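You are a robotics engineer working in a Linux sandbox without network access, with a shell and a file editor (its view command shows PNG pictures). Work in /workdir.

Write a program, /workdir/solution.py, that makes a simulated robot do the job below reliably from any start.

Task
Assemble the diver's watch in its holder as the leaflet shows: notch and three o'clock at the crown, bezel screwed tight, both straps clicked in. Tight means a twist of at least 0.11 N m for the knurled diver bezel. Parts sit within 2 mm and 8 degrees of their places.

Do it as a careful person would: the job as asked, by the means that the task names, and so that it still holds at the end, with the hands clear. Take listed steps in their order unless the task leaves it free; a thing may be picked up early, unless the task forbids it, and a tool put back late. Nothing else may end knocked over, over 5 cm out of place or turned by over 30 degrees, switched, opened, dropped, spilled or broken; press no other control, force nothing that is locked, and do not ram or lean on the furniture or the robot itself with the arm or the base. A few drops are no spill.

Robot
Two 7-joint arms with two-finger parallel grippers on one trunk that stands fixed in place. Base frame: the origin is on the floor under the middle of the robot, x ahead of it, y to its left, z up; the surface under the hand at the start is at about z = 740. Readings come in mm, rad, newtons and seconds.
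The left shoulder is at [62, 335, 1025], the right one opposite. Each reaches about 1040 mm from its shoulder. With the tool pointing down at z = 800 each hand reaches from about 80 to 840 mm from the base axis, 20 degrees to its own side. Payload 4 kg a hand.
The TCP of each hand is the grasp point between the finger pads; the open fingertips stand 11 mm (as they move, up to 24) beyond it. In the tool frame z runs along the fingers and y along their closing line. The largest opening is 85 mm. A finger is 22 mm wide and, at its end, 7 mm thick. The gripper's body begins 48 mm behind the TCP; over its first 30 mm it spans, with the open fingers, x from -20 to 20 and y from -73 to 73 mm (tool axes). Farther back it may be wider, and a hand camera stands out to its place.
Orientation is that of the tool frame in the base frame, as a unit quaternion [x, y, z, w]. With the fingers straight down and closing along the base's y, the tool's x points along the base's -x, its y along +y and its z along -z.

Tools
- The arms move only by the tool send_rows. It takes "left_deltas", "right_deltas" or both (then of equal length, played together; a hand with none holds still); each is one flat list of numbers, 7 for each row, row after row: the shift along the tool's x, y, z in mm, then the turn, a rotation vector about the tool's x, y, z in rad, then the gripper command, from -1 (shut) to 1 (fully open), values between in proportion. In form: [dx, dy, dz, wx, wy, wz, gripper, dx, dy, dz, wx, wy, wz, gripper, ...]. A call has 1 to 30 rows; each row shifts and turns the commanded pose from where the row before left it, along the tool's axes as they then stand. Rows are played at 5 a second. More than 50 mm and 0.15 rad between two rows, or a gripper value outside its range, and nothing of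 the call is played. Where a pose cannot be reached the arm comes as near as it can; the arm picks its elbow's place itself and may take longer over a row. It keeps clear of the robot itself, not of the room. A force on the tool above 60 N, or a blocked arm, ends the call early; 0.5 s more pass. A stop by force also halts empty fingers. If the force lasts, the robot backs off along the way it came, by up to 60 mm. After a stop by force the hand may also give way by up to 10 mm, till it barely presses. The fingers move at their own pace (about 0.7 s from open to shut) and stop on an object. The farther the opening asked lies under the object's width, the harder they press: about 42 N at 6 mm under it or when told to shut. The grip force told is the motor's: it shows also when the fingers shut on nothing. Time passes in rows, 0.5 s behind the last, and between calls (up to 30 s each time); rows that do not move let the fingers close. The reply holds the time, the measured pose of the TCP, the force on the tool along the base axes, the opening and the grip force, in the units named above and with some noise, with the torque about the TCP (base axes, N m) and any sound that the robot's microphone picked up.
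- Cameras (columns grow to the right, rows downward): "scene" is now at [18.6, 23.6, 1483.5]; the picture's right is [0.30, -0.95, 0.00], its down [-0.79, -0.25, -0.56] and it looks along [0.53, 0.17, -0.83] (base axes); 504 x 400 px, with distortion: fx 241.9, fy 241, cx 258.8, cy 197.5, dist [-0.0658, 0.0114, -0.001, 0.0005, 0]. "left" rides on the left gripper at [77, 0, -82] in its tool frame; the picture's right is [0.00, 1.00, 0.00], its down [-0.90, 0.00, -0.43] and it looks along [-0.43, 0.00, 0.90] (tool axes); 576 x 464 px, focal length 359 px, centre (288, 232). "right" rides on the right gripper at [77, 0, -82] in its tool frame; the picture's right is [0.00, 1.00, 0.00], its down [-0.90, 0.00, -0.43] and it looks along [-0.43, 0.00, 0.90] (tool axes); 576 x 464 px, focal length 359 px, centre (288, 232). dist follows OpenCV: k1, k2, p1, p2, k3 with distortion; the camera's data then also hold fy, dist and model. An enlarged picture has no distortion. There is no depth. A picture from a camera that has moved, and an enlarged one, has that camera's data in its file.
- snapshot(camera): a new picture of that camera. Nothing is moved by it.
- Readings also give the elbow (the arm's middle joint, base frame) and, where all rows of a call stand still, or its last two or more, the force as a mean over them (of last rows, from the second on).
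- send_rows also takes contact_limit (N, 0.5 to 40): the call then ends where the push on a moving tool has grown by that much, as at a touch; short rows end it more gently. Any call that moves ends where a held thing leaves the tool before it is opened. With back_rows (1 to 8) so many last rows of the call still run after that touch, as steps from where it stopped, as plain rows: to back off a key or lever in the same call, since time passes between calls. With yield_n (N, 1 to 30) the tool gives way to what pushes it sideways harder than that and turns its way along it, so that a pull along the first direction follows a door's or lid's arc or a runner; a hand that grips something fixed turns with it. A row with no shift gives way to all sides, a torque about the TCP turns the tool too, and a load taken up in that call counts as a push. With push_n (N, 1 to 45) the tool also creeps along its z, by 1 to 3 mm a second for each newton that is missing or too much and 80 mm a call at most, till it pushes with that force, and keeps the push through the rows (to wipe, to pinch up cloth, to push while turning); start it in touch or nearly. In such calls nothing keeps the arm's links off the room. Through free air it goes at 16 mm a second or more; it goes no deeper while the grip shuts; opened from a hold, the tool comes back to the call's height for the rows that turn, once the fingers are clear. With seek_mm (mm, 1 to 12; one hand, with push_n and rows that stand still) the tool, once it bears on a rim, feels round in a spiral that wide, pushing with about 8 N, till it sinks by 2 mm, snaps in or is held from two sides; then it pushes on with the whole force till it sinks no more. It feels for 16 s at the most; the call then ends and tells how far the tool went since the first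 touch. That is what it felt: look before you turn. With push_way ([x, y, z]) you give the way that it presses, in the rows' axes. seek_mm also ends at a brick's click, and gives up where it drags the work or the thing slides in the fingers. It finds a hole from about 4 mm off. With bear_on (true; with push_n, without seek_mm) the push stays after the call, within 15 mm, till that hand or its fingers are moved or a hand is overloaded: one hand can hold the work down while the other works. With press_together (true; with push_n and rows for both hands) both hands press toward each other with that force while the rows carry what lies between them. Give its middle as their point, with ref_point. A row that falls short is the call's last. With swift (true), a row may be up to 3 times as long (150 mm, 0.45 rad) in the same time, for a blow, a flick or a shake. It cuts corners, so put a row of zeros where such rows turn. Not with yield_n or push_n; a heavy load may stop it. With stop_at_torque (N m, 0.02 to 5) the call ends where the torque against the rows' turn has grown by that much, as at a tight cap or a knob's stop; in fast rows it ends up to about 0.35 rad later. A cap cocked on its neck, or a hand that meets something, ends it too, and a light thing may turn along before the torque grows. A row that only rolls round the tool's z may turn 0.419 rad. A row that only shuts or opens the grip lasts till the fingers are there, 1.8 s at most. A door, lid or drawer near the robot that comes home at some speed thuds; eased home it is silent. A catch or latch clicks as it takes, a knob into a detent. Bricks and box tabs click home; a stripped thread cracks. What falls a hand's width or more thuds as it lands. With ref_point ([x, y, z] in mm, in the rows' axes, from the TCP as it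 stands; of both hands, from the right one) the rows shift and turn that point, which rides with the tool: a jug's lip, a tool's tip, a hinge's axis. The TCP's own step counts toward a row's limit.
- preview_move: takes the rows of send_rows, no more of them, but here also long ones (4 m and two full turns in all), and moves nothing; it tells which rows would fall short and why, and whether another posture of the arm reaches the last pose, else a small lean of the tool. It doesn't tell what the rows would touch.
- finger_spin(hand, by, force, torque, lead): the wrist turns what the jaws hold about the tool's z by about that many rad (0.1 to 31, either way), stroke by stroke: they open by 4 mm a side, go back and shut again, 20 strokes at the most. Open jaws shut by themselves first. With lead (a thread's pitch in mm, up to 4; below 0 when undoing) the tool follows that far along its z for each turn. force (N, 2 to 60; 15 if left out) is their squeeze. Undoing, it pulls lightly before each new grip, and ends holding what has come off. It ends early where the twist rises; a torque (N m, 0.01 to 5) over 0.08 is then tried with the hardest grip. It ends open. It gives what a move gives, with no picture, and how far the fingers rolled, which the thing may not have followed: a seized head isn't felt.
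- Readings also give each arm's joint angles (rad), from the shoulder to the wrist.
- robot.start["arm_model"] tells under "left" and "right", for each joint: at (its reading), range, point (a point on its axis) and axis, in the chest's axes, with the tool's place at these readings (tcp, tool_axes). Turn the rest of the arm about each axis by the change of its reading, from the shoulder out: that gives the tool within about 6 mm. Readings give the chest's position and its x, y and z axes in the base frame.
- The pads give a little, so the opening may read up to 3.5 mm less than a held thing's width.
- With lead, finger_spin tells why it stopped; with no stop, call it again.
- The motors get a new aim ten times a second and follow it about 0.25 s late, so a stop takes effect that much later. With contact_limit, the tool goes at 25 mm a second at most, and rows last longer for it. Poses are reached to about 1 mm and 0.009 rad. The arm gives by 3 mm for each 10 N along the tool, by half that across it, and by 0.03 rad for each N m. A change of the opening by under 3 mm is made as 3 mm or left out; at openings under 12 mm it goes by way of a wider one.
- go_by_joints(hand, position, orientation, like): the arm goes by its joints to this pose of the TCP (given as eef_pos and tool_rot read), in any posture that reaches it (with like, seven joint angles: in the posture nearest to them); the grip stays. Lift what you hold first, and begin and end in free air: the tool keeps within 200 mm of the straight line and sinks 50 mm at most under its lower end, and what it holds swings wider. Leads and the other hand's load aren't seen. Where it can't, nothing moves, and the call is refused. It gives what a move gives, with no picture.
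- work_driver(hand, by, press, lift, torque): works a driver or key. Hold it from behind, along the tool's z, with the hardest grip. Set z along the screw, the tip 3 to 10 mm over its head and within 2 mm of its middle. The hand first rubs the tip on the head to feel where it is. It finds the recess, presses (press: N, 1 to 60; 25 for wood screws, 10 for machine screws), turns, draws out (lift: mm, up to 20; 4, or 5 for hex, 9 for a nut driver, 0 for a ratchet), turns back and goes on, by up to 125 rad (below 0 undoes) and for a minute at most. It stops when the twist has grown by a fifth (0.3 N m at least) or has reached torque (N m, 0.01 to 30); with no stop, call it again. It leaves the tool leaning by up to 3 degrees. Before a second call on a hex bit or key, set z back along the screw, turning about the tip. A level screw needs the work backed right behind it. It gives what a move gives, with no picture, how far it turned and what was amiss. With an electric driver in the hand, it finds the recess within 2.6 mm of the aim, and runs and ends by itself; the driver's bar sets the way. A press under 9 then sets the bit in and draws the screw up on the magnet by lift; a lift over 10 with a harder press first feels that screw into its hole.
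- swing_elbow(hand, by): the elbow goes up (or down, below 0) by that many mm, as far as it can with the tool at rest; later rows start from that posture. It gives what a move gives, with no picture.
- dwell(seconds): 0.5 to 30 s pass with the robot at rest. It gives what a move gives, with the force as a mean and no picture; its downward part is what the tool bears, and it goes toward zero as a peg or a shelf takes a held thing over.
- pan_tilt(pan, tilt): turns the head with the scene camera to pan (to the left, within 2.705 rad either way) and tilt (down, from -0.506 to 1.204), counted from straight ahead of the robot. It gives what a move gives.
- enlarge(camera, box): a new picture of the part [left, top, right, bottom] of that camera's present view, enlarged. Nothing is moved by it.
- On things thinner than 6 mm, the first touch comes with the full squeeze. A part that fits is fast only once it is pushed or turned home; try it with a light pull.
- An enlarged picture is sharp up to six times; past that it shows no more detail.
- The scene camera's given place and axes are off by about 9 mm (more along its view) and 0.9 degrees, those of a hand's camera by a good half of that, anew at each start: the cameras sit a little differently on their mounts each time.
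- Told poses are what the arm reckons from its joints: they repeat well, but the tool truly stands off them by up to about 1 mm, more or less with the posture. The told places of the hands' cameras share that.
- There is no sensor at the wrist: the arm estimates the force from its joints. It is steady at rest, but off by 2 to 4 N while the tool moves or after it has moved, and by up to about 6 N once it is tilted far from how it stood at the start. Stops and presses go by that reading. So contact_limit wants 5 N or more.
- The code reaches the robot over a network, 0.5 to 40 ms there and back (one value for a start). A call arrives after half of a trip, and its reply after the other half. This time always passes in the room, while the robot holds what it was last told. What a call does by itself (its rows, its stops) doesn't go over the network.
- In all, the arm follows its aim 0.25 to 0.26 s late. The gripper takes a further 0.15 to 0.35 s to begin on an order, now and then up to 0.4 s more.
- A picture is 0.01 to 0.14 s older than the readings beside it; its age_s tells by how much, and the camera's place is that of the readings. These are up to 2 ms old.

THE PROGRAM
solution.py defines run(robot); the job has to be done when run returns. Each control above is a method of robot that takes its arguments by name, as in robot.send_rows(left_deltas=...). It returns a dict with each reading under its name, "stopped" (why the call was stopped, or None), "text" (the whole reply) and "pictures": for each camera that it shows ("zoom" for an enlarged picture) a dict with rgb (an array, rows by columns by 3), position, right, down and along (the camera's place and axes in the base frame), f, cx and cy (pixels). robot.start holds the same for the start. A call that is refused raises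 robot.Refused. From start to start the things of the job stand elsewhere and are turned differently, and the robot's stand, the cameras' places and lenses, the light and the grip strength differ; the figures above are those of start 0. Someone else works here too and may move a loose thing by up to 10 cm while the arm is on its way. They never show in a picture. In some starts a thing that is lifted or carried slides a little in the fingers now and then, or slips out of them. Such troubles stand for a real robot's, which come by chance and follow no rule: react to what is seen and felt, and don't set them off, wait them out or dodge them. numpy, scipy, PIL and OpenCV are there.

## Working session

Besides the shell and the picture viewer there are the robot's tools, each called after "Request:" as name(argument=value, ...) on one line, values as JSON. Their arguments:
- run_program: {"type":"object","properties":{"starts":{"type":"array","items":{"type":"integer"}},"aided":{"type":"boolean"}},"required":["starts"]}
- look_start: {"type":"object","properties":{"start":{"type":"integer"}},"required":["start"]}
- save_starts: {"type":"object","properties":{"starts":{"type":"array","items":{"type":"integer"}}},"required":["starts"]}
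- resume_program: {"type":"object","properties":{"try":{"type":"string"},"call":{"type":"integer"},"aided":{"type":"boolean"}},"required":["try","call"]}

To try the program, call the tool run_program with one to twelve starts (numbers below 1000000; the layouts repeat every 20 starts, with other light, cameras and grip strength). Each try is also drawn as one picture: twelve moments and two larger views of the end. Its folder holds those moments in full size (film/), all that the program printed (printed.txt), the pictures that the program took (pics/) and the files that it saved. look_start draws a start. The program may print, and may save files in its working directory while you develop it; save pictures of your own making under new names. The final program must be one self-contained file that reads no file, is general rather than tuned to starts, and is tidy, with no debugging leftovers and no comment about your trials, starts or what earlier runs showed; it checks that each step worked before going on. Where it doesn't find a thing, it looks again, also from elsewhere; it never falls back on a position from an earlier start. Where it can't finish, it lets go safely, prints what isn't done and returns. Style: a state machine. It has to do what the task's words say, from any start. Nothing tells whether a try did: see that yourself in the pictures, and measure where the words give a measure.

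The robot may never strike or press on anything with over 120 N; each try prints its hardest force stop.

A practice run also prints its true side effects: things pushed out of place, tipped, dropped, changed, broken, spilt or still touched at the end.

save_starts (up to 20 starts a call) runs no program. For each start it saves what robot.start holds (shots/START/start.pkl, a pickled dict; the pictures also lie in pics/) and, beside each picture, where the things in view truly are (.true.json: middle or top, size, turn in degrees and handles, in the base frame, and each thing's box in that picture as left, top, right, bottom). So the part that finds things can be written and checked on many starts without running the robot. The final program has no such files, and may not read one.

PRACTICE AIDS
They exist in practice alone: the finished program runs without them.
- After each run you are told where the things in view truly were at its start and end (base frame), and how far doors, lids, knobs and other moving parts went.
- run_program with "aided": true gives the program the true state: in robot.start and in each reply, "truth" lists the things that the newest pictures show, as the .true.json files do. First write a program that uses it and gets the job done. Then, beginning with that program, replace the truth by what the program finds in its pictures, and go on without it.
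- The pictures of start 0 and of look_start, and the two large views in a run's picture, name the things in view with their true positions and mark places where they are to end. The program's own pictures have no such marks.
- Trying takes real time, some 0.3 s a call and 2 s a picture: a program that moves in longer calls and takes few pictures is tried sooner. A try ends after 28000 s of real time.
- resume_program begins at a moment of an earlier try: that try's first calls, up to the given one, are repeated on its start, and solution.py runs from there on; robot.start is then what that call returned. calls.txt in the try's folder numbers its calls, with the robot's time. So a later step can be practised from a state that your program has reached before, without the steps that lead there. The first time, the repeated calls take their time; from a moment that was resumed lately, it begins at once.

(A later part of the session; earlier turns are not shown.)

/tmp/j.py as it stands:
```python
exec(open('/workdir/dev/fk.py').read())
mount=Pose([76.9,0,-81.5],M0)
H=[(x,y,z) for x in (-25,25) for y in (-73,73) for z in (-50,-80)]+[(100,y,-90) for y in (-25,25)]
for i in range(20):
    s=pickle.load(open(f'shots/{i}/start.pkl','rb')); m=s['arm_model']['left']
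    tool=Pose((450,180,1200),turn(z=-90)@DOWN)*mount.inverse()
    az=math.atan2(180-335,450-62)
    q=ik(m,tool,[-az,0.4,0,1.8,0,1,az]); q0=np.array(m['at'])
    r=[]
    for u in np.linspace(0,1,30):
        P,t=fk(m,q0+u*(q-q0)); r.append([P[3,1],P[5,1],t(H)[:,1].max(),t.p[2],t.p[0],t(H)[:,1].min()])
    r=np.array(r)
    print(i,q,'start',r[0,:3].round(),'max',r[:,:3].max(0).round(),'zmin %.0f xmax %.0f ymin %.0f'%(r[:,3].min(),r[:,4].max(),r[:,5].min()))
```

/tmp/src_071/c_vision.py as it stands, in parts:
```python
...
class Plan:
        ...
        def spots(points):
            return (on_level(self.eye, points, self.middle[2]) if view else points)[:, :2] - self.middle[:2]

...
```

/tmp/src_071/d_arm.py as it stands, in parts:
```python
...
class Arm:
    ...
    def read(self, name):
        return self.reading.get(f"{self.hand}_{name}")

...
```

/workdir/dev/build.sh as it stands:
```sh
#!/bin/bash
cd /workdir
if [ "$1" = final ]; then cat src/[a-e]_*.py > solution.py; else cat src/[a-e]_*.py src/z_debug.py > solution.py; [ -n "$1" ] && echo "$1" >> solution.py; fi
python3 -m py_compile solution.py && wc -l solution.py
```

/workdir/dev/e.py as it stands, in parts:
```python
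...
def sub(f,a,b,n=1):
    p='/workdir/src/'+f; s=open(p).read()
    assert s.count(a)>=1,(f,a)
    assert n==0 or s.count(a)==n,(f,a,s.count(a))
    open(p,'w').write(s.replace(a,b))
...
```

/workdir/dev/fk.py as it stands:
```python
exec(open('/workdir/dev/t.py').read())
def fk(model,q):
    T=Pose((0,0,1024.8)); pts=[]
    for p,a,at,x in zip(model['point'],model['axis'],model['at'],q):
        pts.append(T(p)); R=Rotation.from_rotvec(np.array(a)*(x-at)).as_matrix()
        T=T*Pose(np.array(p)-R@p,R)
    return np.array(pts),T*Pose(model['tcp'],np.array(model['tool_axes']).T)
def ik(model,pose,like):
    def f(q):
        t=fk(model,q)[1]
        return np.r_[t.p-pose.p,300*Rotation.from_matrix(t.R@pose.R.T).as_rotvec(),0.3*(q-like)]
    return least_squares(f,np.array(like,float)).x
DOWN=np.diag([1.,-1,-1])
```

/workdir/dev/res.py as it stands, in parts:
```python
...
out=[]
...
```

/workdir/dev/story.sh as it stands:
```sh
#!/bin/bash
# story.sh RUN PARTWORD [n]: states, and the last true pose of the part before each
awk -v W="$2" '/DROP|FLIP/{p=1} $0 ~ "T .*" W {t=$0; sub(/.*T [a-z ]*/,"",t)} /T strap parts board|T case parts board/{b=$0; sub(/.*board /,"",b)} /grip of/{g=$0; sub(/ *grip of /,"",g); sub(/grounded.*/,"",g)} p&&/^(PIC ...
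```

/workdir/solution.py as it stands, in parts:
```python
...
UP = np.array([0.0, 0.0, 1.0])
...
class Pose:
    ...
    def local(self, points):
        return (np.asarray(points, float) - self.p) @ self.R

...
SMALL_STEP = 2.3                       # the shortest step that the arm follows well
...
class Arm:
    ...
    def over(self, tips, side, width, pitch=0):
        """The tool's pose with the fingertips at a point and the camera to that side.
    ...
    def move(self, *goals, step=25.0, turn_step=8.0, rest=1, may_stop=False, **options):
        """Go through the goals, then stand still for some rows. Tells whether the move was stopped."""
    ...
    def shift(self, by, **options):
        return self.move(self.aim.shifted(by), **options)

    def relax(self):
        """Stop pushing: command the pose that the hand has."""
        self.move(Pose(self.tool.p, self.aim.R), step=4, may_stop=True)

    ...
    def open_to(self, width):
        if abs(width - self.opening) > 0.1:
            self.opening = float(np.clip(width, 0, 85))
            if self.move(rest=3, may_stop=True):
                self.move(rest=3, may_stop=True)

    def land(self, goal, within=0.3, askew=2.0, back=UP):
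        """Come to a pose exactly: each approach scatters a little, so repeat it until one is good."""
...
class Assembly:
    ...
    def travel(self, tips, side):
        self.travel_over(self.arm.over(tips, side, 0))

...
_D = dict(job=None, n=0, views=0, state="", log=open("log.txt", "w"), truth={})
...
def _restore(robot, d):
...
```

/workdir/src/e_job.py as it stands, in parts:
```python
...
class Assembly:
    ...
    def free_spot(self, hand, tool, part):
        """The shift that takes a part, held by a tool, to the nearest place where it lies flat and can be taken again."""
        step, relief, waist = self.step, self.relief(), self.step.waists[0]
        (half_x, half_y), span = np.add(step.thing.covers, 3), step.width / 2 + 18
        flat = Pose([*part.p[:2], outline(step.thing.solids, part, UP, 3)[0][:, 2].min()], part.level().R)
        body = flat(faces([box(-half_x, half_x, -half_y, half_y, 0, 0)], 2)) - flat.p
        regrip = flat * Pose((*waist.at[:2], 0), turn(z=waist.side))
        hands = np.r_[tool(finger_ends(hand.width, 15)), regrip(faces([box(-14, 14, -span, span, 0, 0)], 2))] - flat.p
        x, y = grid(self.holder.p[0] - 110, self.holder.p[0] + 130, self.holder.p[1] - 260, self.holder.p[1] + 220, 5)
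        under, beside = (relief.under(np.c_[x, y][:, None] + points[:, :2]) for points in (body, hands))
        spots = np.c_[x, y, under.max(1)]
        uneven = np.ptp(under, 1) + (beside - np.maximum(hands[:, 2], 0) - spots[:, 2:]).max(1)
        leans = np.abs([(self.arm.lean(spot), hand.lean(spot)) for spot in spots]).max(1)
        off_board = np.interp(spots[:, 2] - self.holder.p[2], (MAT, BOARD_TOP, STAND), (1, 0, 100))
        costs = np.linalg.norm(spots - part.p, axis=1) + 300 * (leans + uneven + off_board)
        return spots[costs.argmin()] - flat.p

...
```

Request:
run_program(starts=[141,144,148,153], aided=true)

```text
start 141: the program ran to its end; ended at 2687 s after 1278 calls; force stops 0; side effects: none; picture: runs/073_start141/film.png
truly, at the start (base frame, mm): steel diver case middle [662.0, 267.0, 765.0], turned -86.0 degrees; notched casing ring middle [619.0, 338.0, 761.0], turned -86.0 degrees; blue dial movement middle [569.0, 261.0, 763.0], turned -86.0 degrees; stemmed diver crown middle [619.0, 17.0, 763.0], turned -86.0 degrees; orange dial ring middle [509.0, 331.0, 760.0], turned -86.0 degrees; thick diver crystal middle [480.0, 254.0, 761.0], turned -86.0 degrees; knurled diver bezel middle [624.0, -61.0, 763.0], turned -86.0 degrees; short diver strap middle [482.0, 2.0, 762.0], turned -86.0 degrees; long diver strap middle [484.0, -70.0, 761.0], turned -86.0 degrees; strap parts board middle [527.0, -31.0, 752.0], turned -86.0 degrees; clock battery middle [457.0, -227.0, 761.0], turned -90.0 degrees; case parts board middle [572.0, 297.0, 750.0], turned -86.0 degrees; rubber shaft washer middle [457.0, -305.0, 760.0], turned -90.0 degrees; washer board middle [457.0, -315.0, 750.0], turned -90.0 degrees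; brass shaft washer middle [457.0, -360.0, 760.0], turned -90.0 degrees; blue dial pan middle [620.0, -330.0, 760.0], turned -90.0 degrees
truly, at the end (base frame, mm): steel diver case middle [571.0, 155.0, 770.0], turned -90.0 degrees; notched casing ring middle [571.0, 155.0, 768.0], turned -90.0 degrees; blue dial movement middle [571.0, 155.0, 769.0], turned -91.0 degrees; stemmed diver crown middle [571.0, 134.0, 768.0], turned -93.0 degrees; orange dial ring middle [571.0, 155.0, 773.0], turned -91.0 degrees; thick diver crystal middle [571.0, 155.0, 775.0], turned -91.0 degrees; knurled diver bezel middle [571.0, 155.0, 775.0], turned -115.0 degrees; short diver strap middle [640.0, 155.0, 769.0], turned -89.0 degrees; long diver strap middle [489.0, 133.0, 754.0], turned -1.0 degrees; strap parts board middle [527.0, -31.0, 752.0], turned -86.0 degrees; case parts board middle [572.0, 297.0, 750.0], turned -86.0 degrees; knurled shaft nut middle [457.0, -415.0, 762.0], turned -90.0 degrees; brass shaft washer middle [457.0, -360.0, 760.0], turned -90.0 degrees; rubber shaft washer middle [457.0, -305.0, 760.0], turned -90.0 degrees; washer board middle [457.0, -315.0, 750.0], turned -90.0 degrees; clock battery middle [457.0, -227.0, 761.0], turned -90.0 degrees
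dropped on purpose
CHECK, short strap: it is not at its seat
LAY_ON, long strap: dropped on purpose
CHECK, long strap: it is not at its seat
PICK, long strap: stopped in row 9 (left hand): the force on the tool changed by as much as was asked; the commanded pose now lies on the row's line, as far along as the tool got
PICK, long strap: stopped in row 8 (left hand): the force on the tool changed by as much as was asked; the commanded pose now lies on the row's line, as far along as the tool got
PICK, long strap: stopped in row 8 (left hand): the force on the tool changed by as much as was asked; the commanded pose now lies on the row's line, as far along as the tool got
PICK, long strap: stopped in row 8 (left hand): the force on the tool changed by as much as was asked; the commanded pose now lies on the row's line, as far along as the tool got
PICK, long strap: stopped in row 8 (left hand): the force on the tool changed by as much as was asked; the commanded pose now lies on the row's line, as far along as the tool got
PICK, long strap: stopped in row 7 (left hand): the force on the tool changed by as much as was asked; the commanded pose now lies on the row's line, as far along as the tool got
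PICK, long strap: stopped in row 7 (left hand): the force on the tool changed by as much as was asked; the commanded pose now lies on the row's line, as far along as the tool got
PICK, long strap: stopped in row 8 (left hand): the force on the tool changed by as much as was asked; the commanded pose now lies on the row's line, as far along as the tool got
PICK, long strap: stopped in row 8 (left hand): the force on the tool changed by as much as was asked; the commanded pose now lies on the row's line, as far along as the tool got
LAY_ON, long strap: dropped on purpose
CHECK, long strap: it is not at its seat
LAY_ON, long strap: dropped on purpose
CHECK, long strap: it is not at its seat
PICK, long strap: something is in the way of the hand
DRAG, long strap: there is no room for the fingers
PICK, long strap: something is in the way of the hand
DRAG, long strap: there is no room for the fingers
DRAG, long strap: there is no room for the fingers
DRAG, long strap: there is no room for the fingers
DRAG, long strap: there is no room for the fingers
DRAG, long strap: there is no room for the fingers
DRAG, long strap: there is no room for the fingers
DRAG, long strap: there is no room for the fingers
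DRAG, long strap: there is no room for the fingers
Not done: long strap

start 144: the program ran to its end; ended at 1858 s after 1013 calls; force stops 0; side effects: none; picture: runs/073_start144/film.png
truly, at the start (base frame, mm): steel diver case middle [665.0, 353.0, 765.0], turned -78.0 degrees; notched casing ring middle [612.0, 417.0, 761.0], turned -78.0 degrees; blue dial movement middle [574.0, 333.0, 763.0], turned -78.0 degrees; stemmed diver crown middle [627.0, 78.0, 763.0], turned -71.0 degrees; orange dial ring middle [504.0, 393.0, 760.0], turned -78.0 degrees; thick diver crystal middle [486.0, 314.0, 761.0], turned -78.0 degrees; knurled diver bezel middle [652.0, 5.0, 763.0], turned -71.0 degrees; short diver strap middle [498.0, 27.0, 762.0], turned -71.0 degrees; long diver strap middle [520.0, -41.0, 761.0], turned -71.0 degrees; clock battery middle [457.0, -177.0, 761.0], turned -90.0 degrees; strap parts board middle [550.0, 7.0, 752.0], turned -71.0 degrees; rubber shaft washer middle [457.0, -255.0, 760.0], turned -90.0 degrees; blue dial pan middle [620.0, -280.0, 760.0], turned -90.0 degrees; washer board middle [457.0, -265.0, 750.0], turned -90.0 degrees; dial rest middle [620.0, -280.0, 746.0], turned -90.0 degrees; brass shaft washer middle [457.0, -310.0, 760.0], turned -90.0 degrees
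truly, at the end (base frame, mm): steel diver case middle [570.0, 206.0, 770.0], turned -90.0 degrees; notched casing ring middle [570.0, 206.0, 768.0], turned -90.0 degrees; blue dial movement middle [570.0, 206.0, 769.0], turned -91.0 degrees; stemmed diver crown middle [570.0, 186.0, 768.0], turned -89.0 degrees; orange dial ring middle [571.0, 206.0, 773.0], turned -91.0 degrees; thick diver crystal middle [570.0, 206.0, 775.0], turned -99.0 degrees; knurled diver bezel middle [570.0, 206.0, 775.0], turned -126.0 degrees; short diver strap middle [639.0, 206.0, 769.0], turned -90.0 degrees; long diver strap middle [488.0, 206.0, 768.0], turned -90.0 degrees; case parts board middle [571.0, 369.0, 750.0], turned -78.0 degrees; strap parts board middle [550.0, 8.0, 752.0], turned -71.0 degrees; knurled shaft nut middle [457.0, -365.0, 762.0], turned -90.0 degrees; brass shaft washer middle [457.0, -310.0, 760.0], turned -90.0 degrees; blue dial pan middle [620.0, -280.0, 760.0], turned -90.0 degrees; wooden clock case middle [629.0, -465.0, 751.0], turned -90.0 degrees; rubber shaft washer middle [457.0, -255.0, 760.0], turned -90.0 degrees
LAY_ON, short strap: dropped on purpose
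LAY_ON, long strap: dropped on purpose
CHECK, long strap: it is not at its seat
LAY_ON, long strap: dropped on purpose
CHECK, long strap: it is not at its seat
LAY_ON, long strap: dropped on purpose
CHECK, long strap: it is not at its seat
PICK, long strap: stopped in row 8 (left hand): the force on the tool changed by as much as was asked; the commanded pose now lies on the row's line, as far along as the tool got
PICK, long strap: stopped in row 8 (left hand): the force on the tool changed by as much as was asked; the commanded pose now lies on the row's line, as far along as the tool got
PICK, long strap: stopped in row 7 (left hand): the force on the tool changed by as much as was asked; the commanded pose now lies on the row's line, as far along as the tool got
PICK, long strap: stopped in row 7 (left hand): the force on the tool changed by as much as was asked; the commanded pose now lies on the row's line, as far along as the tool got
PICK, long strap: stopped in row 7 (left hand): the force on the tool changed by as much as was asked; the commanded pose now lies on the row's line, as far along as the tool got
PICK, long strap: stopped in row 7 (left hand): the force on the tool changed by as much as was asked; the commanded pose now lies on the row's line, as far along as the tool got
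PICK, long strap: stopped in row 7 (left hand): the force on the tool changed by as much as was asked; the commanded pose now lies on the row's line, as far along as the tool got
PICK, long strap: something is in the way of the hand
The watch is assembled.

start 148: the program ran to its end; ended at 1632 s after 722 calls; force stops 0; side effects: none; picture: runs/073_start148/film.png
truly, at the start (base frame, mm): steel diver case middle [664.0, 270.0, 765.0], turned -90.0 degrees; notched casing ring middle [627.0, 344.0, 761.0], turned -90.0 degrees; blue dial movement middle [571.0, 270.0, 763.0], turned -90.0 degrees; stemmed diver crown middle [694.0, -19.0, 763.0], turned -113.0 degrees; orange dial ring middle [517.0, 344.0, 760.0], turned -90.0 degrees; thick diver crystal middle [481.0, 270.0, 761.0], turned -90.0 degrees; knurled diver bezel middle [663.0, -90.0, 763.0], turned -113.0 degrees; short diver strap middle [565.0, 31.0, 762.0], turned -113.0 degrees; long diver strap middle [534.0, -34.0, 761.0], turned -113.0 degrees; case parts board middle [577.0, 306.0, 750.0], turned -90.0 degrees; clock battery middle [507.0, -227.0, 761.0], turned -90.0 degrees; strap parts board middle [590.0, -19.0, 752.0], turned -113.0 degrees; rubber shaft washer middle [507.0, -305.0, 760.0], turned -90.0 degrees; washer board middle [507.0, -315.0, 750.0], turned -90.0 degrees; brass shaft washer middle [507.0, -360.0, 760.0], turned -90.0 degrees
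truly, at the end (base frame, mm): steel diver case middle [619.0, 155.0, 770.0], turned -90.0 degrees; notched casing ring middle [619.0, 155.0, 768.0], turned -92.0 degrees; blue dial movement middle [619.0, 155.0, 769.0], turned -93.0 degrees; stemmed diver crown middle [618.0, 135.0, 768.0], turned -88.0 degrees; orange dial ring middle [618.0, 155.0, 773.0], turned -92.0 degrees; thick diver crystal middle [619.0, 155.0, 775.0], turned -91.0 degrees; knurled diver bezel middle [619.0, 155.0, 775.0], turned 156.0 degrees; short diver strap middle [653.0, 123.0, 750.0], turned -76.0 degrees; long diver strap middle [534.0, -34.0, 761.0], turned -113.0 degrees; strap parts board middle [590.0, -19.0, 752.0], turned -113.0 degrees; case parts board middle [577.0, 306.0, 750.0], turned -90.0 degrees; leaflet middle [942.0, 45.0, 873.0], turned -89.0 degrees; knurled shaft nut middle [507.0, -415.0, 762.0], turned -90.0 degrees; brass shaft washer middle [507.0, -360.0, 760.0], turned -90.0 degrees; rubber shaft washer middle [507.0, -305.0, 760.0], turned -90.0 degrees; washer board middle [507.0, -315.0, 750.0], turned -90.0 degrees
LAY_ON, short strap: dropped on purpose
CHECK, short strap: it is not at its seat
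DRAG, short strap: there is no room for the fingers
DRAG, short strap: there is no room for the fingers
DRAG, short strap: there is no room for the fingers
DRAG, short strap: there is no room for the fingers
DRAG, short strap: there is no room for the fingers
DRAG, short strap: there is no room for the fingers
DRAG, short strap: there is no room for the fingers
DRAG, short strap: there is no room for the fingers
DRAG, short strap: there is no room for the fingers
DRAG, short strap: there is no room for the fingers
DRAG, short strap: there is no room for the fingers
Not done: short strap, long strap

start 153: the program ran to its end; ended at 2449 s after 1286 calls; force stops 0; side effects: none; picture: runs/073_start153/film.png
truly, at the start (base frame, mm): steel diver case middle [615.0, 305.0, 765.0], turned -105.0 degrees; notched casing ring middle [598.0, 387.0, 761.0], turned -105.0 degrees; blue dial movement middle [525.0, 330.0, 763.0], turned -105.0 degrees; stemmed diver crown middle [609.0, 28.0, 763.0], turned -110.0 degrees; orange dial ring middle [492.0, 416.0, 760.0], turned -105.0 degrees; thick diver crystal middle [439.0, 354.0, 761.0], turned -105.0 degrees; knurled diver bezel middle [582.0, -45.0, 763.0], turned -110.0 degrees; short diver strap middle [477.0, 69.0, 762.0], turned -110.0 degrees; long diver strap middle [451.0, 2.0, 761.0], turned -110.0 degrees; clock battery middle [407.0, -177.0, 761.0], turned -90.0 degrees; strap parts board middle [505.0, 21.0, 752.0], turned -110.0 degrees; case parts board middle [540.0, 363.0, 750.0], turned -105.0 degrees; rubber shaft washer middle [407.0, -255.0, 760.0], turned -90.0 degrees; washer board middle [407.0, -265.0, 750.0], turned -90.0 degrees; brass shaft washer middle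 [407.0, -310.0, 760.0], turned -90.0 degrees
truly, at the end (base frame, mm): steel diver case middle [521.0, 205.0, 770.0], turned -90.0 degrees; notched casing ring middle [522.0, 205.0, 768.0], turned -91.0 degrees; blue dial movement middle [521.0, 205.0, 769.0], turned -91.0 degrees; orange dial ring middle [522.0, 205.0, 773.0], turned -92.0 degrees; thick diver crystal middle [521.0, 205.0, 775.0], turned -91.0 degrees; knurled diver bezel middle [521.0, 205.0, 775.0], turned -129.0 degrees; short diver strap middle [590.0, 206.0, 769.0], turned -89.0 degrees; long diver strap middle [434.0, 149.0, 746.0], turned 98.0 degrees; strap parts board middle [505.0, 20.0, 752.0], turned -109.0 degrees; case parts board middle [540.0, 363.0, 750.0], turned -105.0 degrees; knurled shaft nut middle [407.0, -365.0, 762.0], turned -90.0 degrees; brass shaft washer middle [407.0, -310.0, 760.0], turned -90.0 degrees; rubber shaft washer middle [407.0, -255.0, 760.0], turned -90.0 degrees; washer board middle [407.0, -265.0, 750.0], turned -90.0 degrees; leaflet middle [826.0, 262.0, 873.0], turned -92.0 degrees; clock battery middle [407.0, -177.0, 761.0], turned -90.0 degrees
LAY_ON, short strap: dropped on purpose
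CHECK, short strap: it is not at its seat
LAY_ON, short strap: dropped on purpose
CHECK, short strap: it is not at its seat
PICK, short strap: something is in the way of the hand
LAY_ON, short strap: dropped on purpose
CHECK, short strap: it is not at its seat
LAY_ON, long strap: dropped on purpose
CHECK, long strap: it is not at its seat
LAY_ON, long strap: dropped on purpose
CHECK, long strap: it is not at its seat
SET_ASIDE, long strap: it does not come to lie flat
SET_ASIDE, long strap: it does not come to lie flat
SET_ASIDE, long strap: it does not come to lie flat
SET_ASIDE, long strap: it does not come to lie flat
SET_ASIDE, long strap: it does not come to lie flat
SET_ASIDE, long strap: it does not come to lie flat
SET_ASIDE, long strap: it does not come to lie flat
SET_ASIDE, long strap: it does not come to lie flat
SET_ASIDE, long strap: it does not come to lie flat
SET_ASIDE, long strap: it does not come to lie flat
SET_ASIDE, long strap: it does not come to lie flat
Not done: long strap
```

```bash
cd /workdir; echo 141; dev/story.sh 073_start141 "long diver" 200 | grep -v "TROUBLE Trouble('there is no room" | tail -48 | cut -c1-125 | awk '!/^PICK/ || !s[$4 $5 $6 $7]++' ; echo 148; dev/story.sh 073_start148 "short diver" 14
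```

```text
141
SET_ASIDE c968 true [490.0, 150.0, 770.0] -88.0 5 [766.0, 775.0]
PICK c986 true [483.0, 117.0, 746.0] -88.0 4 [740.0, 751.0]
       part [482.44 116.98 743.32] yaw -87.7 tilt 4.1 side 2 tips [37.91  1.69  0.11] w 23.4 pitch 0  
  DROP at row 0 of 2
  TROUBLE Trouble('dropped on purpose')
  TROUBLE Trouble('it is not at its seat')
PICK c1017 true [489.0, 133.0, 754.0] -1.0 90 [737.0, 772.0]
       part [488.07 132.48 753.65] yaw 173.5 tilt 89.9 side -5 tips [10.45 -0.94 -0.69] w 10.0 FACE aside 
  TROUBLE Trouble('something is in the way of the hand')
       none, part [489.74 140.63 757.59] yaw 91.2 tilt 21.2
SHOVE c1054 true [489.0, 133.0, 754.0] -1.0 90 [737.0, 772.0]
DRAG c1054 true [489.0, 133.0, 754.0] -1.0 90 [737.0, 772.0]
       part [488.62 132.48 754.74] yaw 175.3 tilt 90.0 side -5 tips [24.36 -2.12  0.67] w 10.1 FACE aside 
  TROUBLE Trouble('something is in the way of the hand')
       none, part [487.61 139.49 760.35] yaw 91.2 tilt 20.9
SHOVE c1100 true [489.0, 133.0, 754.0] -1.0 90 [737.0, 772.0]
DRAG c1100 true [489.0, 133.0, 754.0] -1.0 90 [737.0, 772.0]
       none, part [490.21 138.73 761.91] yaw 91.1 tilt 21.0
SHOVE c1125 true [489.0, 133.0, 754.0] -1.0 90 [737.0, 772.0]
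DRAG c1125 true [489.0, 133.0, 754.0] -1.0 90 [737.0, 772.0]
       none, part [487.69 140.1  758.8 ] yaw 91.2 tilt 20.9
SHOVE c1150 true [489.0, 133.0, 754.0] -1.0 90 [737.0, 772.0]
DRAG c1150 true [489.0, 133.0, 754.0] -1.0 90 [737.0, 772.0]
       none, part [490.05 139.67 760.13] yaw 91.2 tilt 20.8
SHOVE c1175 true [489.0, 133.0, 754.0] -1.0 90 [737.0, 772.0]
DRAG c1175 true [489.0, 133.0, 754.0] -1.0 90 [737.0, 772.0]
       none, part [488.79 139.4  760.48] yaw 91.2 tilt 20.7
SHOVE c1200 true [489.0, 133.0, 754.0] -1.0 90 [737.0, 772.0]
DRAG c1200 true [489.0, 133.0, 754.0] -1.0 90 [737.0, 772.0]
       none, part [488.05 141.54 754.96] yaw 91.2 tilt 20.7
SHOVE c1225 true [489.0, 133.0, 754.0] -1.0 90 [737.0, 772.0]
DRAG c1225 true [489.0, 133.0, 754.0] -1.0 90 [737.0, 772.0]
       none, part [488.73 138.75 761.78] yaw 91.2 tilt 21.0
SHOVE c1250 true [489.0, 133.0, 754.0] -1.0 90 [737.0, 772.0]
DRAG c1250 true [489.0, 133.0, 754.0] -1.0 90 [737.0, 772.0]
       none, part [490.64 139.84 759.57] yaw 91.2 tilt 20.8
SHOVE c1275 true [489.0, 133.0, 754.0] -1.0 90 [737.0, 772.0]
DRAG c1275 true [489.0, 133.0, 754.0] -1.0 90 [737.0, 772.0]
148
  DROP at row 4 of 7
  TROUBLE Trouble('dropped on purpose')
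  TROUBLE Trouble('it is not at its seat')
PICK c477 true [653.0, 123.0, 750.0] -76.0 0 [747.0, 752.0]
       none, part [675.15 127.91 759.11] yaw -76.5 tilt 0.0
SHOVE c477 true [653.0, 123.0, 750.0] -76.0 0 [747.0, 752.0]
DRAG c477 true [653.0, 123.0, 750.0] -76.0 0 [747.0, 752.0]
  TROUBLE Trouble('there is no room for the fingers')
PICK c495 true [653.0, 123.0, 750.0] -76.0 0 [747.0, 752.0]
       none, part [653.97 123.18 749.11] yaw -76.8 tilt 0.0
SHOVE c495 true [653.0, 123.0, 750.0] -76.0 0 [747.0, 752.0]
DRAG c495 true [653.0, 123.0, 750.0] -76.0 0 [747.0, 752.0]
  TROUBLE Trouble('there is no room for the fingers')
PICK c503 true [653.0, 123.0, 750.0] -76.0 0 [747.0, 752.0]
```

```bash
cd /workdir; echo 153; dev/story.sh 073_start153 "long diver" 200 | tail -56 | head -30| cut -c1-125; cat dev/j.py dev/last.py
```

```text
153
SET_ASIDE c820 true [452.0, 98.0, 760.0] -119.0 87 [747.0, 773.0]
PICK c834 true [455.0, 35.0, 751.0] -102.0 0 [749.0, 753.0]
       part [455.16  36.21 748.81] yaw -101.4 tilt 0.0 side -11 tips [37.49 -7.59  0.  ] w 23.4 pitch 0  
  DROP at row 5 of 8
  TROUBLE Trouble('dropped on purpose')
  TROUBLE Trouble('it is not at its seat')
PICK c878 true [448.0, 144.0, 747.0] 98.0 172 [740.0, 755.0]
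       part [446.72 144.18 744.77] yaw -81.7 tilt 10.0 side 8 tips [23.89  3.75 -4.95] w 22.6 pitch 0 aside 
SET_ASIDE c885 true [448.0, 144.0, 747.0] 99.0 172 [740.0, 755.0]
PICK c905 true [434.0, 148.0, 747.0] 99.0 172 [740.0, 755.0]
       part [433.46 148.65 745.72] yaw -81.2 tilt 9.8 side 9 tips [23.83  4.01 -5.35] w 22.6 pitch 0 aside 
SET_ASIDE c912 true [434.0, 149.0, 747.0] 98.0 171 [740.0, 755.0]
PICK c932 true [434.0, 148.0, 747.0] 98.0 171 [740.0, 755.0]
       part [433.7  148.39 746.37] yaw -81.4 tilt 9.2 side 9 tips [37.95  5.85 -6.4 ] w 23.2 pitch 0 aside 
SET_ASIDE c937 true [432.0, 148.0, 747.0] 99.0 171 [740.0, 755.0]
  TROUBLE Trouble('it does not come to lie flat')
PICK c961 true [431.0, 147.0, 747.0] 99.0 171 [740.0, 755.0]
       part [431.55 147.83 746.93] yaw -81.1 tilt 9.8 side 9 tips [37.9   6.1  -6.36] w 23.1 pitch 0 aside 
SET_ASIDE c972 true [431.0, 147.0, 747.0] 99.0 171 [740.0, 755.0]
  TROUBLE Trouble('it does not come to lie flat')
PICK c995 true [432.0, 148.0, 747.0] 99.0 171 [740.0, 755.0]
       part [432.03 148.43 746.31] yaw -80.4 tilt 10.2 side 10 tips [37.84  6.49 -6.5 ] w 23.1 pitch 0 aside 
SET_ASIDE c1004 true [432.0, 148.0, 747.0] 100.0 172 [740.0, 755.0]
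  TROUBLE Trouble('it does not come to lie flat')
PICK c1028 true [433.0, 148.0, 747.0] 100.0 172 [740.0, 755.0]
       part [432.28 148.09 745.53] yaw -80.1 tilt 9.8 side 10 tips [23.77  4.42 -5.41] w 22.6 pitch 0 aside 
SET_ASIDE c1036 true [433.0, 148.0, 747.0] 100.0 172 [740.0, 755.0]
  TROUBLE Trouble('it does not come to lie flat')
PICK c1060 true [434.0, 148.0, 747.0] 100.0 172 [740.0, 755.0]
       part [432.29 147.92 745.62] yaw -79.8 tilt 9.2 side 10 tips [37.75  6.97 -5.81] w 23.1 pitch 0 aside 
# offline Assembly from a snapshot
import sys,pickle,glob,time
for f in sorted(glob.glob('/workdir/src/[a-e]_*.py')): exec(compile(open(f).read(),f,'exec'))
exec(open('/workdir/dev/t.py').read().split('\n',2)[2])
S0=pickle.load(open('/workdir/shots/0/start.pkl','rb'))
class FakeRobot: start=S0
def snaps(run):
    out=[]
    with open(glob.glob(f'/workdir/runs/{run}*/snap.pkl')[0],'rb') as f:
        while True:
            try: out.append(pickle.load(f))
            except EOFError: return out
def job(d):
    j=Assembly(FakeRobot); j.steps=STEPS[d['step']:]; j.arm.shoulder=d['shoulder']
    j.holder,j.case,j.part=PP(d['holder']),PP(d['case']),PP(d['part'])
    j.places={BY[k]:[PP(p) for p in v] for k,v in d['places'].items()}; j.boards=[(BOARDS[i],PP(p)) for i,p in d['boards']]
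    return j
def relief_im(j,marks=(),s=2,half=(170,290)):
    r=j.relief(); h=r.heights; im=cv2.applyColorMap(np.uint8(np.clip((h-738)*6,0,255)),cv2.COLORMAP_TURBO); im=cv2.resize(im,None,fx=s,fy=s,interpolation=cv2.INTER_NEAREST)
    for P,c in marks:
        for p in P: cv2.circle(im,tuple(int(v) for v in ((p[:2]-r.corner)*s)[::-1]),1,c,-1)
    return im[(400-half[0])*s:(400+half[0])*s,(400-half[1])*s:(400+half[1])*s][::-1,::-1].copy()
# last.py RUN... : the last close view before the last DRAG/SET_ASIDE, with the relief
exec(open('/workdir/dev/j.py').read())
ims=[]
for run in sys.argv[1:]:
    S=snaps(run); d=[s for s in S if s['state'] in ('DRAG','SET_ASIDE','PICK')][-1]; j=job(d)
    fs=sorted(glob.glob(f'/workdir/runs/{run}*/v*.pkl')); 
    vs=[v for v in (lv(run,int(f[-7:-4])) for f in fs[-6:]) if v.d['state']=='FIND']
    v=vs[-1]; ims.append(cv2.resize(draw(v,[(j.step.thing,j.part)],1,run[-3:]),(480,387)))
    r=relief_im(j,[(outline(j.step.thing.solids,j.part,UP*1e4,1.5)[0],(255,255,255))],2,(120,150))
    ims.append(cv2.resize(r,(480,387)))
    print(run,j.step.thing.name,ps(j.holder.inverse()*j.part))
sheet(ims,4)
```

```bash
cd /workdir; python3 - <<'E'
exec(open('dev/e.py').read())
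sub('e_job.py','''        uneven = np.ptp(under, 1) + (beside - np.maximum(hands[:, 2], 0) - spots[:, 2:]).max(1)''','''        uneven = np.ptp(under, 1) + (beside - np.maximum(hands[:, 2], 0) - spots[:, 2:]).max(1, initial=0)''')
E
python3 dev/last.py 073_start148 073_start141; dev/story.sh 073_start141 "long diver" 200 | head -75 | tail -52 | cut -c1-125 | grep -v "^PICK" | head -30;  dev/story.sh 073_start141 "long diver" 200 | grep "^PICK" | awk '!s[$4 $5 $6 $7]++'
```

```text
073_start148 short strap [ 31.7   33.97 -15.  ] yaw 13.51 tilt 0.00
073_start141 long strap [ 15.59 -79.35  -3.94] yaw -178.69 tilt 20.83
       part [483.52 -69.48 758.51] yaw -86.4 tilt 0.0 side 4 tips [38.17  2.4  -2.  ] w 23.4 pitch 0  
  DROP at row 6 of 9
  TROUBLE Trouble('dropped on purpose')
  TROUBLE Trouble('it is not at its seat')
       part [489.43 122.84 743.66] yaw -91.7 tilt 4.4 side -2 tips [23.69 -0.54 -0.64] w 22.9 pitch 0  
  TROUBLE Trouble("stopped in row 9 (left hand): the force on the tool changed by as much 
       part [490.14 123.05 744.88] yaw -91.5 tilt 4.3 side -2 tips [37.88 -0.98  0.83] w 23.4 pitch 0  
  TROUBLE Trouble("stopped in row 8 (left hand): the force on the tool changed by as much 
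       part [490.21 123.12 744.28] yaw -91.7 tilt 4.0 side -2 tips [ 9.74 -0.2  -1.55] w 22.4 pitch 0  
  TROUBLE Trouble("stopped in row 8 (left hand): the force on the tool changed by as much 
       part [490.2  123.02 744.34] yaw -91.6 tilt 4.0 side -2 tips [-4.22  0.18 -2.48] w 21.9 pitch 0  
  TROUBLE Trouble("stopped in row 8 (left hand): the force on the tool changed by as much 
       part [490.19 122.94 744.4 ] yaw -91.6 tilt 4.0 side -2 tips [-18.18   0.55  -3.41] w 21.4 pitch 0  
  TROUBLE Trouble("stopped in row 8 (left hand): the force on the tool changed by as much 
       part [490.1  123.   744.21] yaw -91.7 tilt 4.0 side -2 tips [-32.14   0.98  -4.38] w 20.9 pitch 0  
  TROUBLE Trouble("stopped in row 7 (left hand): the force on the tool changed by as much 
       none, part [490.02 122.97 744.17] yaw -91.7 tilt 3.9
SHOVE c865 true [490.0, 123.0, 746.0] -91.0 4 [740.0, 752.0]
DRAG c865 true [490.0, 123.0, 746.0] -91.0 4 [740.0, 752.0]
       part [490.08 122.72 744.9 ] yaw -91.6 tilt 4.3 side -2 tips [37.88 -1.    0.82] w 23.4 pitch 0  
  TROUBLE Trouble("stopped in row 7 (left hand): the force on the tool changed by as much 
       part [490.02 122.67 744.35] yaw -91.7 tilt 4.0 side -2 tips [23.71 -0.6  -0.58] w 22.9 pitch 0  
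  TROUBLE Trouble("stopped in row 8 (left hand): the force on the tool changed by as much 
       part [489.07 122.59 743.05] yaw -91.8 tilt 4.5 side -2 tips [ 9.75 -0.13 -1.8 ] w 22.4 pitch 0  
  TROUBLE Trouble("stopped in row 8 (left hand): the force on the tool changed by as much 
       part [489.82 122.85 744.16] yaw -91.7 tilt 3.9 side -2 tips [-4.21  0.19 -2.48] w 21.9 pitch 0  
  DROP at row 0 of 2
  TROUBLE Trouble('dropped on purpose')
  TROUBLE Trouble('it is not at its seat')
       part [490.35 150.34 768.92] yaw -88.0 tilt 12.4 side 2 tips [38.17  2.11 -4.31] w 22.9 pitch 0 aside 
PICK c550 true [484.0, -70.0, 761.0] -86.0 0 [759.0, 763.0]
PICK c790 true [490.0, 123.0, 746.0] -91.0 4 [740.0, 752.0]
PICK c885 true [490.0, 122.0, 746.0] -91.0 4 [740.0, 752.0]
PICK c961 true [490.0, 150.0, 770.0] -88.0 12 [766.0, 775.0]
PICK c986 true [483.0, 117.0, 746.0] -88.0 4 [740.0, 751.0]
PICK c1017 true [489.0, 133.0, 754.0] -1.0 90 [737.0, 772.0]
```

View /tmp/m.png

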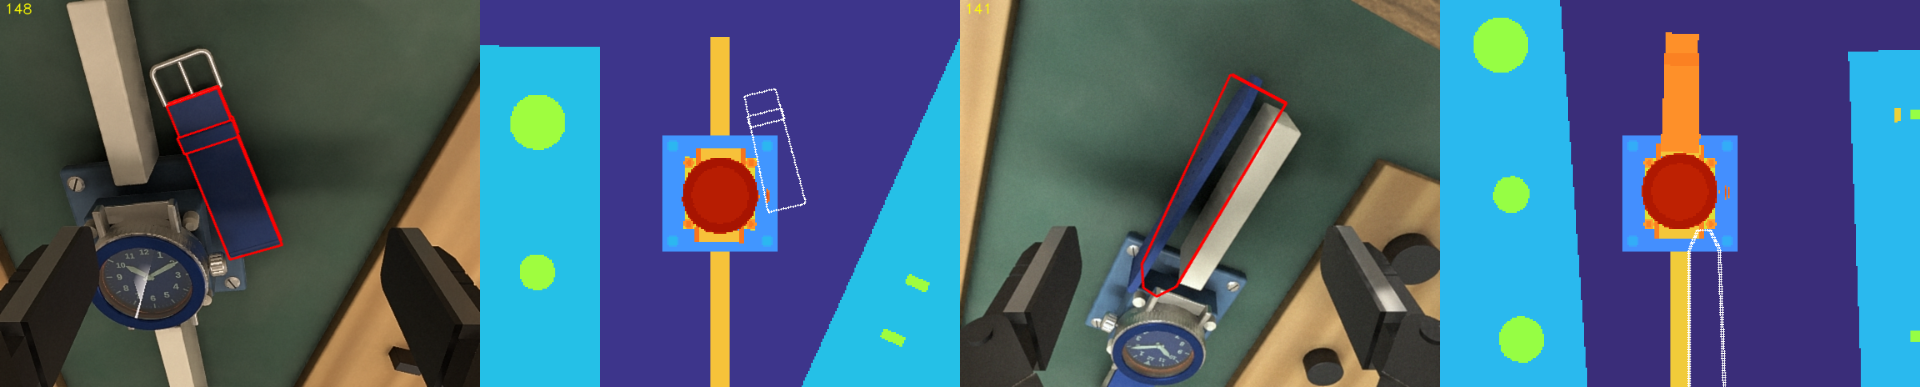

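```bash
cd /workdir; grep -n "grip of\|TROUBLE\|  ! " runs/073_start141/log.txt | sed -n '/489.43/,+12p' | cut -c1-200; sed -n 790,800p runs/073_start141/calls.txt | cut -c1-250; echo; dev/story.sh 073_start144 "long diver" 200 | tail -26 | grep -v "^PICK\|TROUBLE"; dev/story.sh 073_start144 "long diver" 200 | grep "^PICK" | awk '!s[$4 $5 $6 $7]++'
```

```text
1523:    grip of part [489.43 122.84 743.66] yaw -91.7 tilt 4.4 side -2 tips [23.69 -0.54 -0.64] w 22.9 pitch 0  grounded False
1524:      ! 793 send_rows ["stopped in row 9 (left hand): the force on the tool changed by as much as was asked; the commanded pose now lies on the row's line, as far along as the tool got"]
1525:  TROUBLE Trouble("stopped in row 9 (left hand): the force on the tool changed by as much as was asked; the commanded pose now lies on the row's line, as far along as the tool got")
1533:    grip of part [490.14 123.05 744.88] yaw -91.5 tilt 4.3 side -2 tips [37.88 -0.98  0.83] w 23.4 pitch 0  grounded True
1534:      ! 805 send_rows ["stopped in row 8 (left hand): the force on the tool changed by as much as was asked; the commanded pose now lies on the row's line, as far along as the tool got"]
1535:  TROUBLE Trouble("stopped in row 8 (left hand): the force on the tool changed by as much as was asked; the commanded pose now lies on the row's line, as far along as the tool got")
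1543:    grip of part [490.21 123.12 744.28] yaw -91.7 tilt 4.0 side -2 tips [ 9.74 -0.2  -1.55] w 22.4 pitch 0  grounded False
1544:      ! 817 send_rows ["stopped in row 8 (left hand): the force on the tool changed by as much as was asked; the commanded pose now lies on the row's line, as far along as the tool got"]
1545:  TROUBLE Trouble("stopped in row 8 (left hand): the force on the tool changed by as much as was asked; the commanded pose now lies on the row's line, as far along as the tool got")
1553:    grip of part [490.2  123.02 744.34] yaw -91.6 tilt 4.0 side -2 tips [-4.22  0.18 -2.48] w 21.9 pitch 0  grounded False
1554:      ! 829 send_rows ["stopped in row 8 (left hand): the force on the tool changed by as much as was asked; the commanded pose now lies on the row's line, as far along as the tool got"]
1555:  TROUBLE Trouble("stopped in row 8 (left hand): the force on the tool changed by as much as was asked; the commanded pose now lies on the row's line, as far along as the tool got")
1564:    grip of part [490.19 122.94 744.4 ] yaw -91.6 tilt 4.0 side -2 tips [-18.18   0.55  -3.41] w 21.4 pitch 0  grounded False
790 1258.6 s enlarge
791 1289.7 s send_rows
792 1291.6 s send_rows
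793 1293.9 s send_rows
794 1294.8 s send_rows
795 1297.9 s send_rows
796 1299.8 s send_rows
797 1300.7 s go_by_joints
798 1301.7 s send_rows
799 1303.8 s send_rows
800 1303.8 s enlarge

SHOVE c735 true [489.0, 175.0, 746.0] -93.0 4 [740.0, 752.0]
DRAG c735 true [489.0, 175.0, 746.0] -93.0 4 [740.0, 752.0]
       part [486.81 177.37 743.11] yaw -90.7 tilt 4.1 side -1 tips [-52.11   0.66  -3.59] w 20.0 pitch 0 aside 
       none, part [487.61 177.03 743.32] yaw -90.8 tilt 3.6
SHOVE c769 true [488.0, 177.0, 746.0] -91.0 4 [740.0, 752.0]
DRAG c769 true [488.0, 177.0, 746.0] -91.0 4 [740.0, 752.0]
       part [487.46 177.16 743.92] yaw -90.7 tilt 3.8 side -1 tips [-52.11   0.66  -4.4 ] w 20.0 pitch 0 aside 
       none, part [487.58 177.19 743.86] yaw -90.8 tilt 3.7
SHOVE c801 true [488.0, 177.0, 746.0] -91.0 4 [740.0, 752.0]
DRAG c801 true [488.0, 177.0, 746.0] -91.0 4 [740.0, 752.0]
       part [486.34 176.84 742.74] yaw -90.8 tilt 4.0 side -1 tips [-52.11   0.69  -3.23] w 20.0 pitch 0 aside 
SET_ASIDE c838 true [488.0, 178.0, 746.0] -91.0 4 [740.0, 752.0]
       part [483.57 169.47 743.48] yaw -91.4 tilt 3.5 side -1 tips [37.96 -0.88  0.21] w 23.4 pitch 0  
       part [483.52 169.37 742.78] yaw -91.4 tilt 3.5 side -1 tips [23.76 -0.49 -0.9 ] w 22.9 pitch 0  
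CENTRE c924 true [490.0, 204.0, 769.0] -89.0 1 [766.0, 772.0]
CLICK c939 true [490.0, 204.0, 769.0] -89.0 1 [766.0, 772.0]
PICK c544 true [520.0, -41.0, 761.0] -71.0 0 [759.0, 763.0]
PICK c586 true [508.0, 71.0, 751.0] -81.0 0 [749.0, 753.0]
PICK c639 true [500.0, 150.0, 742.0] -87.0 0 [740.0, 744.0]
PICK c673 true [489.0, 175.0, 746.0] -93.0 4 [740.0, 752.0]
PICK c756 true [488.0, 177.0, 746.0] -91.0 4 [740.0, 752.0]
PICK c821 true [487.0, 177.0, 746.0] -91.0 4 [740.0, 752.0]
PICK c858 true [484.0, 169.0, 746.0] -91.0 4 [740.0, 752.0]
```

```bash
cd /workdir; cat dev/res.py; grep -n "^PICK long" runs/073_start141/log.txt | head -3
```

```text
# usage: res.py RUN STATE STEP [nth] : prints the line to append, and the call to stderr
import sys,pickle,glob,base64
run,state,step=sys.argv[1:4]; nth=int(sys.argv[4]) if len(sys.argv)>4 else 0
out=[]
with open(glob.glob(f'/workdir/runs/{run}*/snap.pkl')[0],'rb') as f:
    while True:
        try: out.append(pickle.load(f))
        except EOFError: break
d=[x for x in out if x['state']==state and x['step']==int(step)][nth]
print('call',d['n'],file=sys.stderr)
print('run = _resume(%r)'%base64.b64encode(pickle.dumps(d)).decode())
1496:PICK long strap  call 759 t 1211 cpu 419 w 85.2/0.1 
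1522:PICK long strap  call 790 t 1259 cpu 469 w 85.2/0.0 
1532:PICK long strap  call 802 t 1305 cpu 514 w 84.7/0.1 
```

```bash
cd /workdir; dev/build.sh "$(python3 dev/res.py 073_start141 PICK 8 2)"; cat >> solution.py <<'E'
def run(robot):
    j = _restore(robot, _D["snap"]); a = j.arm; h = j.holder
    for width in (32, 55):
        for gap in (7, 8, 9, 10, 11, 12, 13, 14, 16):
            if width == 55 and gap in (8, 10, 12, 14): continue
            # rail side at local x=-5.9 ; the finger's inner face stands gap beyond it
            tips = h([-5.9 - gap - width / 2, -90, 5]) if width == 32 else h([-5.9 - gap + width / 2 - 2 * 0, -90, 5])
            if width == 55: continue
            j.travel(tips, h.yaw + 90); a.open_to(width)
            a.land(a.over(tips, h.yaw + 90, width))
            p0 = h.local(a.tips); a.move(rest=2); f0 = a.force; out = []
            for k in range(12):
                a.shift(-UP * SMALL_STEP, rest=2, may_stop=True)
                f = (a.force - f0) @ h.R; t = h.local(a.tips)
                out.append("%.1f/%.1f:%.0f,%.0f" % (1.6 - t[2], t[0] - p0[0], f[0], f[2]))
                if np.linalg.norm(f) > 7: break
            print("w %.1f gap %.1f" % (a.width, -5.9 - p0[0] - a.width / 2), *out[-4:])
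            a.relax()
    j.travel(tips, h.yaw + 90)
E
```

```text
2134 solution.pycall 802
```

Request:
resume_program(try="runs/073_start141", call=790)

```text
start 141: the program ran to its end; ended at 1436 s after 148 calls; force stops 0; side effects: none; picture: runs/074_start141/film.png
truly, at the start (base frame, mm): steel diver case middle [662.0, 267.0, 765.0], turned -86.0 degrees; notched casing ring middle [619.0, 338.0, 761.0], turned -86.0 degrees; blue dial movement middle [569.0, 261.0, 763.0], turned -86.0 degrees; stemmed diver crown middle [619.0, 17.0, 763.0], turned -86.0 degrees; orange dial ring middle [509.0, 331.0, 760.0], turned -86.0 degrees; thick diver crystal middle [480.0, 254.0, 761.0], turned -86.0 degrees; knurled diver bezel middle [624.0, -61.0, 763.0], turned -86.0 degrees; short diver strap middle [482.0, 2.0, 762.0], turned -86.0 degrees; long diver strap middle [484.0, -70.0, 761.0], turned -86.0 degrees; strap parts board middle [527.0, -31.0, 752.0], turned -86.0 degrees; clock battery middle [457.0, -227.0, 761.0], turned -90.0 degrees; case parts board middle [572.0, 297.0, 750.0], turned -86.0 degrees; rubber shaft washer middle [457.0, -305.0, 760.0], turned -90.0 degrees; washer board middle [457.0, -315.0, 750.0], turned -90.0 degrees; brass shaft washer middle [457.0, -360.0, 760.0], turned -90.0 degrees; blue dial pan middle [620.0, -330.0, 760.0], turned -90.0 degrees
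truly, at the end (base frame, mm): steel diver case middle [571.0, 155.0, 770.0], turned -90.0 degrees; notched casing ring middle [571.0, 155.0, 768.0], turned -90.0 degrees; blue dial movement middle [571.0, 155.0, 769.0], turned -90.0 degrees; stemmed diver crown middle [571.0, 134.0, 768.0], turned -93.0 degrees; orange dial ring middle [571.0, 155.0, 773.0], turned -91.0 degrees; thick diver crystal middle [571.0, 155.0, 775.0], turned -91.0 degrees; knurled diver bezel middle [571.0, 155.0, 775.0], turned -115.0 degrees; short diver strap middle [640.0, 156.0, 769.0], turned -89.0 degrees; long diver strap middle [490.0, 123.0, 746.0], turned -91.0 degrees; case parts board middle [572.0, 297.0, 750.0], turned -86.0 degrees; strap parts board middle [527.0, -31.0, 752.0], turned -86.0 degrees; knurled shaft nut middle [457.0, -415.0, 762.0], turned -90.0 degrees; brass shaft washer middle [457.0, -360.0, 760.0], turned -90.0 degrees; rubber shaft washer middle [457.0, -305.0, 760.0], turned -90.0 degrees; washer board middle [457.0, -315.0, 750.0], turned -90.0 degrees; clock battery middle [457.0, -227.0, 761.0], turned -90.0 degrees
w 31.7 gap 6.9 1.0/-0.0:-0,0 3.3/-0.0:-0,1 4.7/-0.1:-0,3 4.8/-0.1:-1,8
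w 31.9 gap 8.3 1.5/-0.0:0,1 3.6/-0.0:-0,2 4.8/-0.1:-1,3 4.9/0.0:-1,8
w 32.4 gap 8.7 3.3/-0.0:1,1 5.2/-0.1:0,1 5.3/-0.1:-0,6 5.1/0.8:-0,10
w 31.9 gap 10.1 0.9/0.1:0,1 3.4/-0.0:0,1 5.0/0.2:-0,3 5.2/0.2:-1,8
w 32.4 gap 10.5 0.8/0.2:-1,-1 3.5/0.1:-2,0 5.1/0.2:-2,3 5.3/0.2:-3,8
w 31.7 gap 12.3 16.6/-1.1:-4,3 18.5/-1.2:-4,3 20.6/-1.3:-4,2 21.8/-1.2:-4,4
w 31.7 gap 13.0 16.3/-0.4:-3,-0 18.6/-0.7:-4,0 21.0/-0.8:-6,-0 22.0/-0.6:-6,2
w 32.4 gap 13.6 17.1/0.0:-1,-1 19.1/-0.1:-1,-0 21.7/0.0:-2,-0 22.1/-0.0:-2,4
w 32.9 gap 15.4 14.9/0.0:-1,-0 16.8/0.2:-1,-0 17.0/0.2:-1,5 17.0/0.3:-1,9
```

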